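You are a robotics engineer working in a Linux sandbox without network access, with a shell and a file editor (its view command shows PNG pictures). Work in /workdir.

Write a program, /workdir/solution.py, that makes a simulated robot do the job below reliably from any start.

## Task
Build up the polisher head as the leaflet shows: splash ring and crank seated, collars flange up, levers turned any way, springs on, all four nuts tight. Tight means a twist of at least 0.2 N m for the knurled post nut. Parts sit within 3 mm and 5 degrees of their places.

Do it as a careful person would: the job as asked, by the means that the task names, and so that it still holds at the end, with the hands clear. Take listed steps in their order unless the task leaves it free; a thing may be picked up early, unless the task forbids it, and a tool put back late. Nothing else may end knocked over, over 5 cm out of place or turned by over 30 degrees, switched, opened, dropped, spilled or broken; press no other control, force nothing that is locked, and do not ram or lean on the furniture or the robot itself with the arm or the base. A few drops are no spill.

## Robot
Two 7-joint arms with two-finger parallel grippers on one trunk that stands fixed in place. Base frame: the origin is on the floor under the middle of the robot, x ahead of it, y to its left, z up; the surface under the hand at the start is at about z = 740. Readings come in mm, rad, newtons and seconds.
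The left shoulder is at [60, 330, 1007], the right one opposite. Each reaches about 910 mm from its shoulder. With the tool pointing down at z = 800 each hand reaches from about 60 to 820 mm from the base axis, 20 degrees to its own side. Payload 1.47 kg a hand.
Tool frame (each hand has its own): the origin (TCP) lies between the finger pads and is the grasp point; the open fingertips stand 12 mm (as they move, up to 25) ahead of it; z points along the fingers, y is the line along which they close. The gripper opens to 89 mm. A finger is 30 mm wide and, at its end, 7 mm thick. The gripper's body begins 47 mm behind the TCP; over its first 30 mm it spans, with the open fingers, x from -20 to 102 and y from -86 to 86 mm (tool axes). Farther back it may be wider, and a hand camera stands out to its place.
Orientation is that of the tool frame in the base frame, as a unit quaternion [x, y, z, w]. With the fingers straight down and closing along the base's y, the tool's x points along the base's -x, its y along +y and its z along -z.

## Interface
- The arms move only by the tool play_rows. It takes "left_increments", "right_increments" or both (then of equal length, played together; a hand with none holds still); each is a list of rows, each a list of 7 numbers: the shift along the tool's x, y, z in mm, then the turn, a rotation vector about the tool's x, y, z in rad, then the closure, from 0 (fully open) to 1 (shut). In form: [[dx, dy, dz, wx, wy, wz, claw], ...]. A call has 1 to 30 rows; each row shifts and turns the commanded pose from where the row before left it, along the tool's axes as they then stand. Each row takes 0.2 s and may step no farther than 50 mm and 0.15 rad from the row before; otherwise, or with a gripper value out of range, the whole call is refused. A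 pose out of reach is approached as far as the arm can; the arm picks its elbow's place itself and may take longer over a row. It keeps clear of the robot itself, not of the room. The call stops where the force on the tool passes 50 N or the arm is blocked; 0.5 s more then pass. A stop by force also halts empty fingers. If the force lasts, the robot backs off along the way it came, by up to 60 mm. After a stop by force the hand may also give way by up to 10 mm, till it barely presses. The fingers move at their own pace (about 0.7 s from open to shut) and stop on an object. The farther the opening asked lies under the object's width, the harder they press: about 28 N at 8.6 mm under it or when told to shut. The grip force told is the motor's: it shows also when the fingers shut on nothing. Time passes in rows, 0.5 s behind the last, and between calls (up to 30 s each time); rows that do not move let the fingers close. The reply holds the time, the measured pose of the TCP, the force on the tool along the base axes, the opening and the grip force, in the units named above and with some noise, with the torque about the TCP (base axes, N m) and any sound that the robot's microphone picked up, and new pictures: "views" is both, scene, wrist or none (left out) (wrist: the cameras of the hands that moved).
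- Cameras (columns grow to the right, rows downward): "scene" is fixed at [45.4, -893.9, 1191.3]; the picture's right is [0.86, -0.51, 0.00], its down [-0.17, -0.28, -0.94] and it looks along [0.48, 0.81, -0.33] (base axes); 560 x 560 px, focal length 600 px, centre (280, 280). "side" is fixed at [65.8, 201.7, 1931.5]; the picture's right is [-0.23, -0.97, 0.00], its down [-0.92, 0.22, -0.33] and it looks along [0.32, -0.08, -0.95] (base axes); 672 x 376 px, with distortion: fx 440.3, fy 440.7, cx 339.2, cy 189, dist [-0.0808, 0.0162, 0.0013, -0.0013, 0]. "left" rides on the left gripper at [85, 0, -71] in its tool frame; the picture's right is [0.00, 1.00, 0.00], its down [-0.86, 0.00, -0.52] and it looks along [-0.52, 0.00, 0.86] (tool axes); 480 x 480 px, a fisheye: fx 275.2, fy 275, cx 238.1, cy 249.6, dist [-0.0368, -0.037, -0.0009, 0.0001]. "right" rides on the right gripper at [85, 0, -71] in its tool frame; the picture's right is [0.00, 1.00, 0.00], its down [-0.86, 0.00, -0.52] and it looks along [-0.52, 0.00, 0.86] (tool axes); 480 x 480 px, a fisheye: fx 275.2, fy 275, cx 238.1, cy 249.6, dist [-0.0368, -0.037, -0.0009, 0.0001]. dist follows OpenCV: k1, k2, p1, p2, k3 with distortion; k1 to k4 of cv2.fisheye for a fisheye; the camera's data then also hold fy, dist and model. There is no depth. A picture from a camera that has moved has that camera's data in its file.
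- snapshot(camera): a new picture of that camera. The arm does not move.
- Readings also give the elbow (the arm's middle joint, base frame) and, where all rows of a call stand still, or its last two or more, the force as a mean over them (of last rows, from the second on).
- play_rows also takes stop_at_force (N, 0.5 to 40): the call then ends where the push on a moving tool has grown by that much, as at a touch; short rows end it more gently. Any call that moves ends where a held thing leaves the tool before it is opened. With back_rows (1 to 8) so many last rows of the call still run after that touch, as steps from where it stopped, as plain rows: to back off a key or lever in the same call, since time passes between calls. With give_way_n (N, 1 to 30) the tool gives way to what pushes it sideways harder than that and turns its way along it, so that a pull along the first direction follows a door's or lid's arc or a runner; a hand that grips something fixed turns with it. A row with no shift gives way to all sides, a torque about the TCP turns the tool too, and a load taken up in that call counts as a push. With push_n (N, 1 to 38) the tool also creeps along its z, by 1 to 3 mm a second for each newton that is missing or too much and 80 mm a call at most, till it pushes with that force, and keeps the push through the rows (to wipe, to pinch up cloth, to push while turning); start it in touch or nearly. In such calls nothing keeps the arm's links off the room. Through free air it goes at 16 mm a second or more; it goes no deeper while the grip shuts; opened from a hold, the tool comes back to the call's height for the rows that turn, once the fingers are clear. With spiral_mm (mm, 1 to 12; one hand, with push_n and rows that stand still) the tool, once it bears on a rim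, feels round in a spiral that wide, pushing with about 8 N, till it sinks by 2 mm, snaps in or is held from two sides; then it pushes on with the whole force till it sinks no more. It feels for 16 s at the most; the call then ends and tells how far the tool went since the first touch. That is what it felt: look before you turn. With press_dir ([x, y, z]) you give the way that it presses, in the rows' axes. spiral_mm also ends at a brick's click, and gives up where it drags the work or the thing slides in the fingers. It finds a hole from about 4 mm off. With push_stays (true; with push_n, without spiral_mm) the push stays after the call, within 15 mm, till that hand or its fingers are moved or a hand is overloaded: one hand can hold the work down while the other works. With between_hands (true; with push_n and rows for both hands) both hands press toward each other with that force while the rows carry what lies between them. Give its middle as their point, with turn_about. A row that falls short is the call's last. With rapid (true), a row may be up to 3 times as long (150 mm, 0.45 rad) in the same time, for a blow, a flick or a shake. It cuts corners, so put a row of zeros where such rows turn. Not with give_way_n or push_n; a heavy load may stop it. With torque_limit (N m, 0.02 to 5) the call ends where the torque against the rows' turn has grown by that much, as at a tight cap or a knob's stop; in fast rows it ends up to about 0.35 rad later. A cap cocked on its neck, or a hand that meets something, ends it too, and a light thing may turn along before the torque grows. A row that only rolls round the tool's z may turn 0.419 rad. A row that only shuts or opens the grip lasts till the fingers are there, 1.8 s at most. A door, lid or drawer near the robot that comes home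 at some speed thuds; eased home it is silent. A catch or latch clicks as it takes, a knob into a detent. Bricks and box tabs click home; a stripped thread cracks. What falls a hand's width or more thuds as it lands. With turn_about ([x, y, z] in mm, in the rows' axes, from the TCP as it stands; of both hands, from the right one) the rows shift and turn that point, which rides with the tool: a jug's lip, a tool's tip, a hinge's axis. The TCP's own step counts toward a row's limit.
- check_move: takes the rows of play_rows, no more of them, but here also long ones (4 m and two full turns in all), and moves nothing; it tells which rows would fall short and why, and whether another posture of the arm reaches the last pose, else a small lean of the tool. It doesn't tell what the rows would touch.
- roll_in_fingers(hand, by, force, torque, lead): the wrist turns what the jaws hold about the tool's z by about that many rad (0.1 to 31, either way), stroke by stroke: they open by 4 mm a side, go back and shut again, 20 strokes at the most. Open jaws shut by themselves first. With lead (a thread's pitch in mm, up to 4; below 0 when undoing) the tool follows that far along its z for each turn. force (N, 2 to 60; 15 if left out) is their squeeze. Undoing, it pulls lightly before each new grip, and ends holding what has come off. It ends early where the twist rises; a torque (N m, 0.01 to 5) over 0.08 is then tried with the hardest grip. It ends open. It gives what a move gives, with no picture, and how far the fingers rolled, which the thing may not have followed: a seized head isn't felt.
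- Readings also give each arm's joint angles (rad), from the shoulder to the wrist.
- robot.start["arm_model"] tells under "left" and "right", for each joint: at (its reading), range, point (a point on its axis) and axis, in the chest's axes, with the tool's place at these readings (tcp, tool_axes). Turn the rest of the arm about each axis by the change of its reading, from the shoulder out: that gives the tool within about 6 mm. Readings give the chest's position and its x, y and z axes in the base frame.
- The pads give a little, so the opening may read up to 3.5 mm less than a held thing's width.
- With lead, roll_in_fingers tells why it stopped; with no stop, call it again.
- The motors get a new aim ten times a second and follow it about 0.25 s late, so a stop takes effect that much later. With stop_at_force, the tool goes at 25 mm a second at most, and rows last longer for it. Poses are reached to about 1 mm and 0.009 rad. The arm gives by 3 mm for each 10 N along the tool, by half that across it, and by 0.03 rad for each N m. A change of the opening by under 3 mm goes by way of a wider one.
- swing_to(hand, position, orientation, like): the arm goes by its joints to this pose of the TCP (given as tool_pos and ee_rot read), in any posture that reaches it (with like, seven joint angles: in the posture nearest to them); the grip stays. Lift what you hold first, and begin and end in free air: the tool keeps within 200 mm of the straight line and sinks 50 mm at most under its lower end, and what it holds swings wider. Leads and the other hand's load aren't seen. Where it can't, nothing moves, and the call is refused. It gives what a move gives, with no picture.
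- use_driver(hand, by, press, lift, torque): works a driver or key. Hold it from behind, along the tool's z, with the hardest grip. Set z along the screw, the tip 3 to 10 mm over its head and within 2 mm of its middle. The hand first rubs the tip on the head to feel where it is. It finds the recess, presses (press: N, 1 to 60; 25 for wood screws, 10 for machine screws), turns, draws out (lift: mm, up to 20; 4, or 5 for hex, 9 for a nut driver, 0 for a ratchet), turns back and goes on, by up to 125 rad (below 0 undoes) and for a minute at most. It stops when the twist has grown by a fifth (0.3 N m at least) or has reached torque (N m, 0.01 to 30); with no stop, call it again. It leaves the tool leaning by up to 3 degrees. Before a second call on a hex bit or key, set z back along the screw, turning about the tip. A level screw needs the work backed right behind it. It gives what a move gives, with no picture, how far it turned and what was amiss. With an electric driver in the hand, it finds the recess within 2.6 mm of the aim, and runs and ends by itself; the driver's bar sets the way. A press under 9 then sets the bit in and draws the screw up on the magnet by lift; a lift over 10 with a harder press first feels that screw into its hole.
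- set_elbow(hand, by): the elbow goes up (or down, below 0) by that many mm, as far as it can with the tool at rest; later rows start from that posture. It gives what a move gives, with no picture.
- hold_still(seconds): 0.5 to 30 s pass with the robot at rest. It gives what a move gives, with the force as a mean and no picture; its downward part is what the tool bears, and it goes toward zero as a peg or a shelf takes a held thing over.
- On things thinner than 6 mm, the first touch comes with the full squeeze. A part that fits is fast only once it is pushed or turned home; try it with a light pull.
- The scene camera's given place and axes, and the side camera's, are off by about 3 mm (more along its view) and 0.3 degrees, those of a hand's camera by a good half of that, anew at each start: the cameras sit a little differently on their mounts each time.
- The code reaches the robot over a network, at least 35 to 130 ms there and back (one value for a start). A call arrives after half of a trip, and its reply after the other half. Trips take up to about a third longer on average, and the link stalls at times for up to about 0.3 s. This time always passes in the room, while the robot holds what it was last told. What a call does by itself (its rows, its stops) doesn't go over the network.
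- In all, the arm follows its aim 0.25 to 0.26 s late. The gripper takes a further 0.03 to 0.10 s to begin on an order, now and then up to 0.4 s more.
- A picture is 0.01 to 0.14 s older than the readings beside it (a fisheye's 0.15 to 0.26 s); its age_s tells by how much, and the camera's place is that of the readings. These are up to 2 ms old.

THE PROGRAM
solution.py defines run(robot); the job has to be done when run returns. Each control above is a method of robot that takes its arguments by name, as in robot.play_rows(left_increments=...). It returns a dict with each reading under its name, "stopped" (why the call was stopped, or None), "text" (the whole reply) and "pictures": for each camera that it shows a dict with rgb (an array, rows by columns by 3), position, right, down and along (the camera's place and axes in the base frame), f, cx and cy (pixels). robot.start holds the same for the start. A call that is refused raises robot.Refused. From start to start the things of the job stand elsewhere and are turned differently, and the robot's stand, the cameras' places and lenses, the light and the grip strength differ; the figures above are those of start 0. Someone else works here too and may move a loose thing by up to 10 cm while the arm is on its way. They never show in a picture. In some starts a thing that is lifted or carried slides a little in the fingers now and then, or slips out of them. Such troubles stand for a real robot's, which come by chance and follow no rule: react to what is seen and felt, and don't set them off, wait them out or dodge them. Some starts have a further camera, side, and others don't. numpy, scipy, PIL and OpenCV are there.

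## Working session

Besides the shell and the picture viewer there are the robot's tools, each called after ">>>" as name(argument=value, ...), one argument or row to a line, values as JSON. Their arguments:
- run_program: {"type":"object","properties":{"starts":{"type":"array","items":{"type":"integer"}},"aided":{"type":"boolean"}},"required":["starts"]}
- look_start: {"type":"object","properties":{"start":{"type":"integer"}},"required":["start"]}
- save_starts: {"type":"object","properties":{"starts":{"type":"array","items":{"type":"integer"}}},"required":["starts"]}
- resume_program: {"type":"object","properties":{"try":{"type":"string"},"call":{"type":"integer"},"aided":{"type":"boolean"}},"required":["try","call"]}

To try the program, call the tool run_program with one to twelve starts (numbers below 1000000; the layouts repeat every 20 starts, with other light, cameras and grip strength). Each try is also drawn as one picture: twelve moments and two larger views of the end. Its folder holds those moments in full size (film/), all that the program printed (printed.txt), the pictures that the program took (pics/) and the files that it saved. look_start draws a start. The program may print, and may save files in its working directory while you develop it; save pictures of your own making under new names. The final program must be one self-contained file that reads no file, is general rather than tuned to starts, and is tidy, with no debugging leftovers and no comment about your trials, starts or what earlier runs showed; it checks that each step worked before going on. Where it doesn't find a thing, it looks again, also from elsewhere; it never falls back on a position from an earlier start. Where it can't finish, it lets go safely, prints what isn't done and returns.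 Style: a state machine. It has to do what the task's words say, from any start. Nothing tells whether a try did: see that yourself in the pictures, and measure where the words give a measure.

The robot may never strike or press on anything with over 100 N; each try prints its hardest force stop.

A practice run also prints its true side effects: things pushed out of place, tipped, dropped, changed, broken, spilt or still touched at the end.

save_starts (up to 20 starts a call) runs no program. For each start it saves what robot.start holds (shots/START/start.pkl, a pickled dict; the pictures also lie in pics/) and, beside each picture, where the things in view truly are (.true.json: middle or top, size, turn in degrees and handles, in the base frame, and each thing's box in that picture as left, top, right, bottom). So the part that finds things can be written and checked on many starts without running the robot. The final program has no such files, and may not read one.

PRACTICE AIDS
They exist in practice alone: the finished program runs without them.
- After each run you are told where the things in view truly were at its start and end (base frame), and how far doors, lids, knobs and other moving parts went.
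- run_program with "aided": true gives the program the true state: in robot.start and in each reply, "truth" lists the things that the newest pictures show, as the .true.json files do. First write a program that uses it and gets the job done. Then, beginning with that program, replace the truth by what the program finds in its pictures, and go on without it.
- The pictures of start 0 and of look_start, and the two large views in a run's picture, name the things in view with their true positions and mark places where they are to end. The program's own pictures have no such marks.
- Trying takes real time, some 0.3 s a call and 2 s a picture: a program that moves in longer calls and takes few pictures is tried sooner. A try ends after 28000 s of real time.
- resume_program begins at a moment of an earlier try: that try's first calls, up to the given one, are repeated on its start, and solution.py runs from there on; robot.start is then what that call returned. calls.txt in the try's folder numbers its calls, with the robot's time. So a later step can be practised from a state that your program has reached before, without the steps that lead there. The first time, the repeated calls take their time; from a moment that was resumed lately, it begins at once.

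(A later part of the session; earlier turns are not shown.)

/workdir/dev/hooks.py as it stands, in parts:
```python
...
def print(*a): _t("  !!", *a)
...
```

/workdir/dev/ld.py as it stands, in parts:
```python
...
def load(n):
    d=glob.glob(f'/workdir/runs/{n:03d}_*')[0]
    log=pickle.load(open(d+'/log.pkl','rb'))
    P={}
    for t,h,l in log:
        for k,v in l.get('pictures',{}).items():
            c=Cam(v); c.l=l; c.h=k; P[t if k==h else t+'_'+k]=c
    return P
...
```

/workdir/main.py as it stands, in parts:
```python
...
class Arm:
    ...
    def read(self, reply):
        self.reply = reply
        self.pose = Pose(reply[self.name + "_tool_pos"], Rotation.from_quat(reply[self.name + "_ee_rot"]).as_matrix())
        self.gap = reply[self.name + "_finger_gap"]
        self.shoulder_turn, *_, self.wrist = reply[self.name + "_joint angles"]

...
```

```bash
cd /workdir; cat dev/off.py | head -60; python - <<'E'
import pickle
f=open('runs/026_start115/log.pkl','rb'); L=[]
while True:
    try: L.append(pickle.load(f))
    except EOFError: break
for e in L:
    if e.get('n') in range(321,331) and 'reply' in e:
        r=e['reply']
        print(e['n'], e['state'], e['name'], {k:v for k,v in e['args'].items() if 'incre' not in k})
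        if e['name']=='roll_in_fingers' or r.get('stopped'): print('   ', r['text'][:1500].replace('\n',' | '))
E
```

```text
import sys;sys.path.insert(0,'/workdir')
from main import *
import pickle,json,glob
np.set_printoptions(precision=2,suppress=True,linewidth=200)
def tool(l,h): return Pose(l[h+'_tool_pos'],Rotation.from_quat(l[h+'_ee_rot']).as_matrix())
def mkview(l,h,e=(0,0,0)): return View(l['pictures'][h],tool(l,h),l[h+'_finger_gap'],np.array(e,float))
def start(s): return pickle.load(open(f'/workdir/shots/{s}/start.pkl','rb'))
def runlog(n): return pickle.load(open(glob.glob(f'/workdir/runs/{n:03d}_*')[0]+'/log.pkl','rb'))
def save(n,rgb): cv2.imwrite('/workdir/view/'+n,np.clip(rgb,0,255).astype(np.uint8)[...,::-1])
def grid(ims,cols):
    H=max(i.shape[0] for i in ims);W=max(i.shape[1] for i in ims)
    ims=[cv2.copyMakeBorder(np.clip(i,0,255).astype(np.uint8),0,H-i.shape[0],0,W-i.shape[1],0) for i in ims]
    while len(ims)%cols: ims.append(ims[0]*0)
    return np.vstack([np.hstack(ims[i:i+cols]) for i in range(0,len(ims),cols)])
def classes(v):
    c=v.colours;o=np.zeros(v.rgb.shape)
    for k,col in dict(mat=(0,70,0),steel=(230,230,230),wood=(160,80,30),brass=(255,230,0),blue=(0,80,255),black=(-80,-200,-60)).items(): o+=c[k][...,None]*col
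    return o
def rlog(n,s): return pickle.load(open(f'/workdir/runs/{n:03d}_start{s}/log.pkl','rb'))
def truths(L):
    T={}
    for t,h,l in L:
        for th in l.get('truth',[]): T[(th['name'],tuple(th['centre']))]=th
    return list(T.values())
CEN={'splash ring':(0,0,-8),'crank':(0,0,-1.5),'collar':(0,0,-15),'lever':(17,3,-5.8),'spring':(0,0,-9),'nut':(0,0,-8)}
def report(parts,T):
    for p in sorted(parts,key=lambda p:KINDS.index(p.kind)):
        c=p.pose.apply(CEN[p.kind.name]); th=min(T,key=lambda t:np.linalg.norm(c-t['centre']))
        d=c-th['centre']
        print('%-7s'%p.kind.name[-6:],c,'r%.0f'%p.seen_from,'tilt %.0f'%p.pose.tilt, ('err',d,'tilt',th['tilt'],'dyaw %.1f'%wrap(p.pose.yaw-th['yaw']) if p.kind.keyed else '',th['name'][-6:]) if np.linalg.norm(d)<25 else '-')
def draw(im,v,part,f=1,o=(0,0),col=(255,0,0)):
    m=Matcher(part.kind,v,None,part.pose.p); uv,_,w=m.outline(part.pose.p[None],part.pose.R[None])
    for u in uv[0][w[0]>0.05]: cv2.circle(im,tuple(int(round(c)) for c in (u-o+.5)*f-.5),max(0,int(f//4)),col,-1)
def crop(v,part,n=110,f=2.4,text=''):
    c=np.round(v.project(part.points.mean(0))).astype(int); o=c-n//2
    im=np.pad(v.rgb,((300,300),(300,300),(0,0)))[o[1]+300:o[1]+300+n,o[0]+300:o[0]+300+n]
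    im=cv2.resize(im,None,fx=f,fy=f,interpolation=cv2.INTER_CUBIC); draw(im,v,part,f,o)
    cv2.putText(im,text,(3,15),0,0.5,(255,255,0),1); return im
def mkbench(vs):
    p=find_plate(vs);p=refine_plate(vs,p);ch=Chart(vs,BENCH,('grey','mat'))
    return Bench(p,find_strip(vs),find_leaflet(ch,p),find_outline(ch))
def hlog(n,s):
    """new-format log: (calls, benches)"""
    C=[];B=[]
    with open(f'/workdir/runs/{n:03d}_start{s}/log.pkl','rb') as f:
        while True:
            try: d=pickle.load(f)
            except Exception: break
            (B if 'bench' in d else C).append(d)
    return C,B
def hview(d,err=None):
    h=d['hand'];r=dict(d['reply']);p=r['pictures'][h]
    r['pictures']={h:dict(p,rgb=cv2.imdecode(p['rgb'],1))}
    return mkview(r,h,d['err'][h] if err is None else err)
KN={k.name:k for k in KINDS}
def hbench(B,n):
    d=[b for b in B if b['n']<=n][-1]['bench'];P=lambda q:q and Pose(*q)
    b=Bench(P(d['plate']),P(d['strip']),P(d['leaflet']),d['outline'])
    b.loose=[Part(KN[k],P(q)) for k,q in d['loose']];b.placed=[Part(KN[k],P(q)) for k,q in d['placed']]
    return b
321 run_down play_rows {'views': 'none', 'torque_limit': 0.16}
    clock: 698.3 | left_tool_pos: [330.9, 562.1, 1026.9] | left_ee_rot: [0.907, -0.42, 0.0, 0.0] | left_wrist_force: [0.1, 0.1, -0.3] | left_wrist_torque: [-0.01, -0.03, 0.01] | left_finger_gap: 45.3 | left_finger_force: 0.1 | left_joint angles: [-0.824, -0.417, 0.096, 2.272, 0.042, 1.283, -1.614] | left_elbow: [16.0, 276.0, 1294.2] | right_tool_pos: [515.9, -124.0, 880.4] | right_ee_rot: [0.625, 0.781, -0.002, 0.0] | right_wrist_force: [-0.3, 2.4, -0.4] | right_wrist_torque: [0.02, 0.11, -0.21] | right_finger_gap: 26.2 | right_finger_force: 27.9 | right_joint angles: [-0.253, 0.265, 0.717, 2.046, -0.222, 0.909, -1.21] |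 right_elbow: [180.3, -323.9, 1279.8] | right joints allow a turn about the tool's z of: [4.363, -2.269] | chest position: [0.0, -0.1, 1007.1] | chest axes: [[1.0, 0.0, 0.0], [0.0, 1.0, 0.0], [0.0, 0.0, 1.0]] | stopped in row 5 (right hand): the torque grew by the amount asked; the commanded pose is now the measured one
322 run_down play_rows {'views': 'none'}
323 run_down play_rows {'views': 'none'}
324 run_down play_rows {'views': 'none'}
325 tighten roll_in_fingers {'hand': 'right', 'by': 1.5, 'torque': 0.44, 'lead': 1.25}
    clock: 709.6 | left_tool_pos: [330.9, 562.0, 1026.9] | left_ee_rot: [0.907, -0.42, 0.0, 0.0] | left_wrist_force: [-0.5, 0.3, 0.8] | left_mean force: [-0.1, -0.01, 0.05] | left_wrist_torque: [0.04, -0.01, 0.01] | left_finger_gap: 45.3 | left_finger_force: 0.1 | left_joint angles: [-0.824, -0.417, 0.096, 2.272, 0.042, 1.283, -1.614] | left_elbow: [16.0, 276.0, 1294.2] | right_tool_pos: [516.7, -126.3, 881.0] | right_ee_rot: [0.667, 0.745, -0.001, 0.0] | right_wrist_force: [0.0, 0.4, -0.5] | right_mean force: [-0.23, -0.16, -0.07] | right_wrist_torque: [-0.03, 0.0, -0.01] | right_finger_gap: 40.3 | right_finger_force: 0.0 | right_joint angles: [-0.138, 0.239, 0.586, 2.049, -0.168, 0.901, -1.141] | right_elbow: [176.4, -316.1, 1279.0] | chest position: [0.0, -0.1, 1007.1] | chest axes: [[1.0, 0.0, 0.0], [0.0, 1.0, 0.0], [0.0, 0.0, 1.0]] | fingers rolled: 1.501 | strokes: 2
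326 tighten play_rows {'views': 'none'}
327 tighten play_rows {'views': 'none'}
328 tighten play_rows {'views': 'none'}
329 tighten roll_in_fingers {'hand': 'right', 'by': 1.5, 'torque': 0.22, 'lead': 1.25}
    clock: 725.3 | left_tool_pos: [330.9, 562.0, 1026.9] | left_ee_rot: [0.907, -0.42, 0.0, 0.0] | left_wrist_force: [1.1, 0.0, 0.0] | left_mean force: [-0.1, -0.02, 0.09] | left_wrist_torque: [-0.03, -0.01, 0.0] | left_finger_gap: 45.3 | left_finger_force: 0.2 | left_joint angles: [-0.824, -0.417, 0.096, 2.272, 0.042, 1.283, -1.614] | left_elbow: [16.0, 276.0, 1294.2] | right_tool_pos: [517.6, -124.1, 881.8] | right_ee_rot: [0.018, 1.0, 0.0, 0.002] | right_wrist_force: [-0.1, 0.3, -1.2] | right_mean force: [-0.2, 0.03, -0.03] | right_wrist_torque: [-0.02, 0.05, -0.01] | right_finger_gap: 40.8 | right_finger_force: 0.1 | right_joint angles: [-0.29, 0.271, 0.756, 2.046, -0.237, 0.906, -2.51] | right_elbow: [180.3, -326.7, 1277.7] | chest position: [0.0, -0.1, 1007.1] | chest axes: [[1.0, 0.0, 0.0], [0.0, 1.0, 0.0], [0.0, 0.0, 1.0]] | fingers rolled: 0.017 | strokes: 2 | stopped: the twist at the wrist rose to the torque asked for
330 let_go play_rows {'views': 'none'}
```

```bash
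cd /workdir
cat > dev/lint.py <<'E'
import ast,re,sys,collections
src=open('/workdir/main.py').read(); tree=ast.parse(src)
names=collections.Counter()
for n in ast.walk(tree):
    if isinstance(n,ast.Name) and isinstance(n.ctx,ast.Load): names[n.id]+=1
    if isinstance(n,ast.Attribute) and isinstance(n.ctx,ast.Load): names[n.attr]+=1
for n in ast.walk(tree):
    if isinstance(n,(ast.FunctionDef,ast.ClassDef)) and not names[n.name] and not n.name.startswith('__'): print('unused def',n.name,n.lineno)
    if isinstance(n,ast.Name) and isinstance(n.ctx,ast.Store) and not names[n.id] and n.id!='_': print('unused name',n.id,n.lineno)
    if isinstance(n,ast.Attribute) and isinstance(n.ctx,ast.Store) and not names[n.attr]: print('unused attr',n.attr,n.lineno)
    if isinstance(n,ast.alias) and not names[(n.asname or n.name).split('.')[0]]: print('unused import',n.name)
for f in ast.walk(tree):
    if isinstance(f,ast.FunctionDef):
        loads={n.id for n in ast.walk(f) if isinstance(n,ast.Name) and isinstance(n.ctx,ast.Load)}
        for n in ast.walk(f):
            if isinstance(n,ast.Name) and isinstance(n.ctx,ast.Store) and n.id not in loads and n.id!='_': print('unused local',f.name,n.id,n.lineno)
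        for a in f.args.args:
            if a.arg not in loads and a.arg not in('self','_'): print('unused arg',f.name,a.arg)
L=src.splitlines(); W=int(sys.argv[1]) if len(sys.argv)>1 else 120
print(len(L),'lines;',sum(len(l)>W for l in L),'over',W,'max',max(map(len,L)))
E
python dev/lint.py; python -c "import black" ; python -c "import autopep8"; python --version; awk 'length>120{print FILENAME":"FNR": "length}' src/*.py | wc -l; cat dev/ed.py
```

```text
unused local explain mask 880
unused local explain mask 881
2058 lines; 60 over 120 max 145
Python 3.13.15
60
def sub(f,a,b,n=1):
    p='/workdir/src/'+f; s=open(p).read(); assert s.count(a)>=1,(f,a); assert n==0 or s.count(a)==n,(f,a,s.count(a)); open(p,'w').write(s.replace(a,b))
def between(f,a,b,new):
    p='/workdir/src/'+f; s=open(p).read(); i=s.index(a); j=s.index(b,i+1) if b else len(s); open(p,'w').write(s[:i]+new+s[j:])Traceback (most recent call last):
  File "<string>", line 1, in <module>
    import black
ModuleNotFoundError: No module named 'black'
Traceback (most recent call last):
  File "<string>", line 1, in <module>
    import autopep8
ModuleNotFoundError: No module named 'autopep8'
```

```bash
cd /workdir; awk 'length>120{print FILENAME":"FNR": "$0}' src/*.py | sed 's/^src\///'
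```

```text
b_view.py:77:         return self.mask_of([self.tool.apply(box_corners(half_x, (y1 - y0) / 2, z0, z1) + [0, side * (half + (y0 + y1) / 2), 0])
b_view.py:141:         shift = steps[best] + 0.5 * np.clip(0.5 * (before - after) / np.minimum(before - 2 * peak + after, -1e-6), -1, 1)
b_view.py:162:             return np.concatenate([((v.project(curves(x, v)[0]) - uv) * across).sum(1) for v, uv, across, _, _ in found])
c_fixtures.py:84:         {"wood": lambda x, y: edge(x, y) < 0, "mat": lambda x, y: band(edge(x, y), 0, 15)}, 160, np.arange(-90, 90, 3.0))
d_parts.py:14:             bands.append((frame.apply(points), normals @ frame.R.T, np.full(count, 2 * np.pi * radius * length / rows / count)))
d_parts.py:23:         ticks = [[side * h] if i == axis else (2 * (np.arange(n) + 0.5) / n - 1) * h for i, (h, n) in enumerate(zip(half, counts))]
d_parts.py:44:         pieces.append((frame.apply(np.outer(z0 + t * (z1 - z0), UP)), np.tile(frame.R[:, 2], (count, 1)), r0 + t * (r1 - r0),
d_parts.py:82:     ring = round_kind("splash ring", 1, "grey", False, [(50, -13), (86, -13), (86, 0), (90, 0), (90, -16), (50, -16)], 6.0,
d_parts.py:128:                  [(13.3, -2, 1), (4.5, 0, 1), (13.3, -14, -1), (4.5, -16, -1)], [(0, 0), (0, 90), (0, 180)], SPRING.seat + 16, 26.5, 12.5)
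d_parts.py:185:         return np.float32(np.einsum("hji,hj->hi", R, camera.p - P))[:, None], np.float32(R.transpose(0, 2, 1) @ camera.R)
d_parts.py:215:             curves.append(np.broadcast_arrays(centres + radii[:, None] * side, along + flares[:, None] * side, weight[..., None]))
d_parts.py:219:         return uv, heading, weight[..., 0] * ~hidden(self.kind, points, unit(eye - points)) * lookup(self.view.clear, uv)
d_parts.py:247:         return judged / (float(weight.sum()) + 1e-6), float((weight * lookup(self.evidence, uv)).sum()) / (judged + 1e-6)
d_parts.py:268:         return pose.p + full[:, :3] @ axes.T, Rotation.from_rotvec(full[:, 3:] @ axes.T, degrees=True).as_matrix() @ pose.R
d_parts.py:319:     tried = {next(i for i in order if rests[i] == rest) for rest in [0, *list(dict.fromkeys(rests[order]))[:len(matchers) + 1]]}
e_bench.py:36:         return bool(self.leaflet) and self.leaflet.local(point)[0] > -45 and abs(self.leaflet.local(point)[1]) < LEAFLET_HALF + 20
e_bench.py:40:         poses = [facing_down([*self.plate.p[:2], 975], self.plate.yaw + yaw) @ Pose([50, 0, 0]) for yaw in (0, 90, 180, 270)]
e_bench.py:66:         return np.concatenate([self.fixture_points()] + [part.points[::2] for part in self.loose + self.placed if part is not without])
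e_bench.py:116:                 new = [part for part in map(functools.partial(self.recognise, view, colour, mask), blobs(view, colour, mask)) if part]
e_bench.py:159:         masks = [self.searchable(view, pegs=False)[colour] & ~view.mask_of([body for other in self.loose for body in other.bodies], 1)
e_bench.py:164:         pixel = np.average([blob[0] for blob in near], 0, [area * np.exp(-(flat_distance(point, middle) / 22) ** 2) for _, point, area in near])
e_bench.py:174:             if score > best[1] and found.points[:, 2].min() > BENCH - 4 and min(m.agreement(pose)[1] for m in matchers) > 0.4:
e_bench.py:184:             shown = [view.changes(before, self.plate.apply(circle(PLATE_HALF, 0, 3)[0])) for view, before in zip(views, bare)]
e_bench.py:188:         grid = self.plate.apply(sheet([-PLATE_HALF, -PLATE_HALF, 17], [2 * PLATE_HALF, 0, 0], [0, 2 * PLATE_HALF, 0], 3.0))
e_bench.py:219:     return a.kind.colour == b.kind.colour and flat_distance(a.points.mean(0), b.points.mean(0)) < 0.6 * (a.kind.radius + b.kind.radius)
f_arm.py:33:         self.shoulder = np.add(start["chest position"], start["arm_model"][name]["point"][0] @ np.array(start["chest axes"]))
f_arm.py:66:         """Whether a pose is neither too far, nor too near the shoulder, nor across the body; a limit under 1 adds a margin."""
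f_arm.py:77:         return next(filter(self.in_range, (pose.shifted(by * inward) for by in sorted(range(-200, 200, 4), key=abs))), pose)
f_arm.py:110:             return self.name + " hand would fall short" not in self.robot.check_move(**{self.name + "_increments": rows})
f_arm.py:121:         """Brings the elbow back over the line from the shoulder to the wrist; the tool may lean toward the other arm."""
f_arm.py:124:         like = np.array([-self.side * bearing, -0.2, 0.0, 2.3, 0.7 * lean, 1.3 + 0.5 * lean, np.radians(self.swing(pose) - 180) - lean])
f_arm.py:148:             stopped = self.reply["stopped"] or next((line for line in self.reply["text"].splitlines() if "out of reach" in line), None)
f_arm.py:196:                               (18, half + 3, half + 36, -90, tip - 44), (20, half + 3, knuckle_y + 5, -90, knuckle_z + 12)):
g_plan.py:31:         return [Grip(Pose(R=turn("z", a)) @ Pose([0, y, above], DOWN), kind.width, True) for a in range(0, 360, 15) for y in (-86.3, 86.3)]
g_plan.py:36:     return [Grip(facing_down([0, 0, above], a), kind.width, True, 6 * kind.keyed * abs(np.sin(np.radians(a)))) for a in range(0, 360, 15)]
g_plan.py:54:     """Grips from above in which the fingers meet the part at one pinch only; those along a direction in its frame first."""
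g_plan.py:128:         fresh = (pick for pick in picks if not any(arm is pick[0] and alike(R, pick[1].pose.R) for arm, R in self.failed))
g_plan.py:146:             if angle_between(tool.R[:, 2], -UP) > MAX_LEAN or clearance(tool, gripper_boxes(grip.width + 5), near, floor) < MIN_ROOM:
g_plan.py:151:                 if all(clearance(pose, boxes, near, floor) >= MIN_ROOM for pose in (tool, tool.backed(12), hover, hover.shifted(40 * UP))):
g_plan.py:155:                     yield from ((cost + self.effort(arm, arm.pose, tool), arm, grip, grip.width + slack) for arm in arms)
g_plan.py:181:                     clearance(pose, boxes, self.obstacles) >= MIN_ROOM for pose in (there, over, there.shifted(15 * UP))):
g_plan.py:191:                                                   for y in np.outer((-1, 1), grip.width / 2 + np.array([0, 7, 14])).flat]))
g_plan.py:192:         takes = [take for take in self.takes if clearance(take.pose, gripper_boxes(take.width + 10), fingers, -1000.0) > 5]
g_plan.py:197:             return max(abs(arm.swing(goal @ grip.pose) - 210), abs(other.swing(goal @ take.pose) - 210)) + 20 * take.cost
g_plan.py:207:         return [grip for grip in pinch_grips(Part(self.part.kind, Pose())) if grip.cost < 5 and self.tilt_after(grip) < 45]
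g_plan.py:215:             yield from sorted(goals, key=lambda goal: self.effort(arm, start, goal @ grip.pose) + self.awkwardness(goal, grip))
g_plan.py:231:             goals = sorted((goal for goal in goals if arm.reaches(goal @ grip.pose)), key=lambda goal: self.effort(arm, start, goal @ grip.pose))
g_plan.py:237:         """Whether the part, laid on its side at this pose, can be stood up with the next grip, which leans toward its top."""
g_plan.py:256:         costs = np.linalg.norm(spots - self.part.pose.p, axis=1) / 6 - np.minimum(spare, 50) + 60 * (spots[:, 0] > self.bench.plate.p[0] + 100)
g_plan.py:259:             if all(flat_distance(spot, other) > 40 for other in chosen) and any(serves(arm, Pose(spot), 0.95) for arm in helpers or self.arms):
g_plan.py:264:         """The pose, over a spot, in which the part is let go: as near to standing as the hand can get it. None if too far."""
h_job.py:69:         boxes = np.concatenate([gripper_boxes(arm.gap), gripper_boxes(arm.OPEN * (1 - arm.claw) if self.held is None else arm.gap)])
h_job.py:74:             route = [arm.within_reach(pose.at_height(height)) if height > pose.p[2] else pose for pose in (arm.pose, goal)]
h_job.py:78:                 route.insert(1, arm.swung([min(halfway[0], self.bench.plate.p[0]), *halfway[1:]], (arm.swing(up) + arm.swing(over)) / 2))
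h_job.py:195:             shares = [sum(serves(a, seat) for a in self.arms) for seat in seats if any(serves(arm, seat) for arm in arms)]
h_job.py:196:             return (part.failures, len(arms) + min(shares) if shares else 9, flat_distance(part.pose.p, self.arm.pose.p))
h_job.py:208:         arm = min(self.arms, key=lambda arm: arm.stretch(facing_down(middle, 0)) - 0.15 * (arm is self.arm and serves(arm, part.pose)))
h_job.py:222:         views = [self.look_from(arm, pose) for pose in sorted(poses, key=lambda pose: flat_distance(pose.p, arm.pose.p))]
h_job.py:251:         if np.linalg.norm(now.p - tool.p) > 8 or clearance(now, gripper_boxes(plan.opening), self.bench.obstacles(part)) < 0.3:
h_job.py:516:         self.bench.update(arm.move(next((pose for pose in lookouts if arm.can_follow([pose])), arm.parking()), look=True))
```

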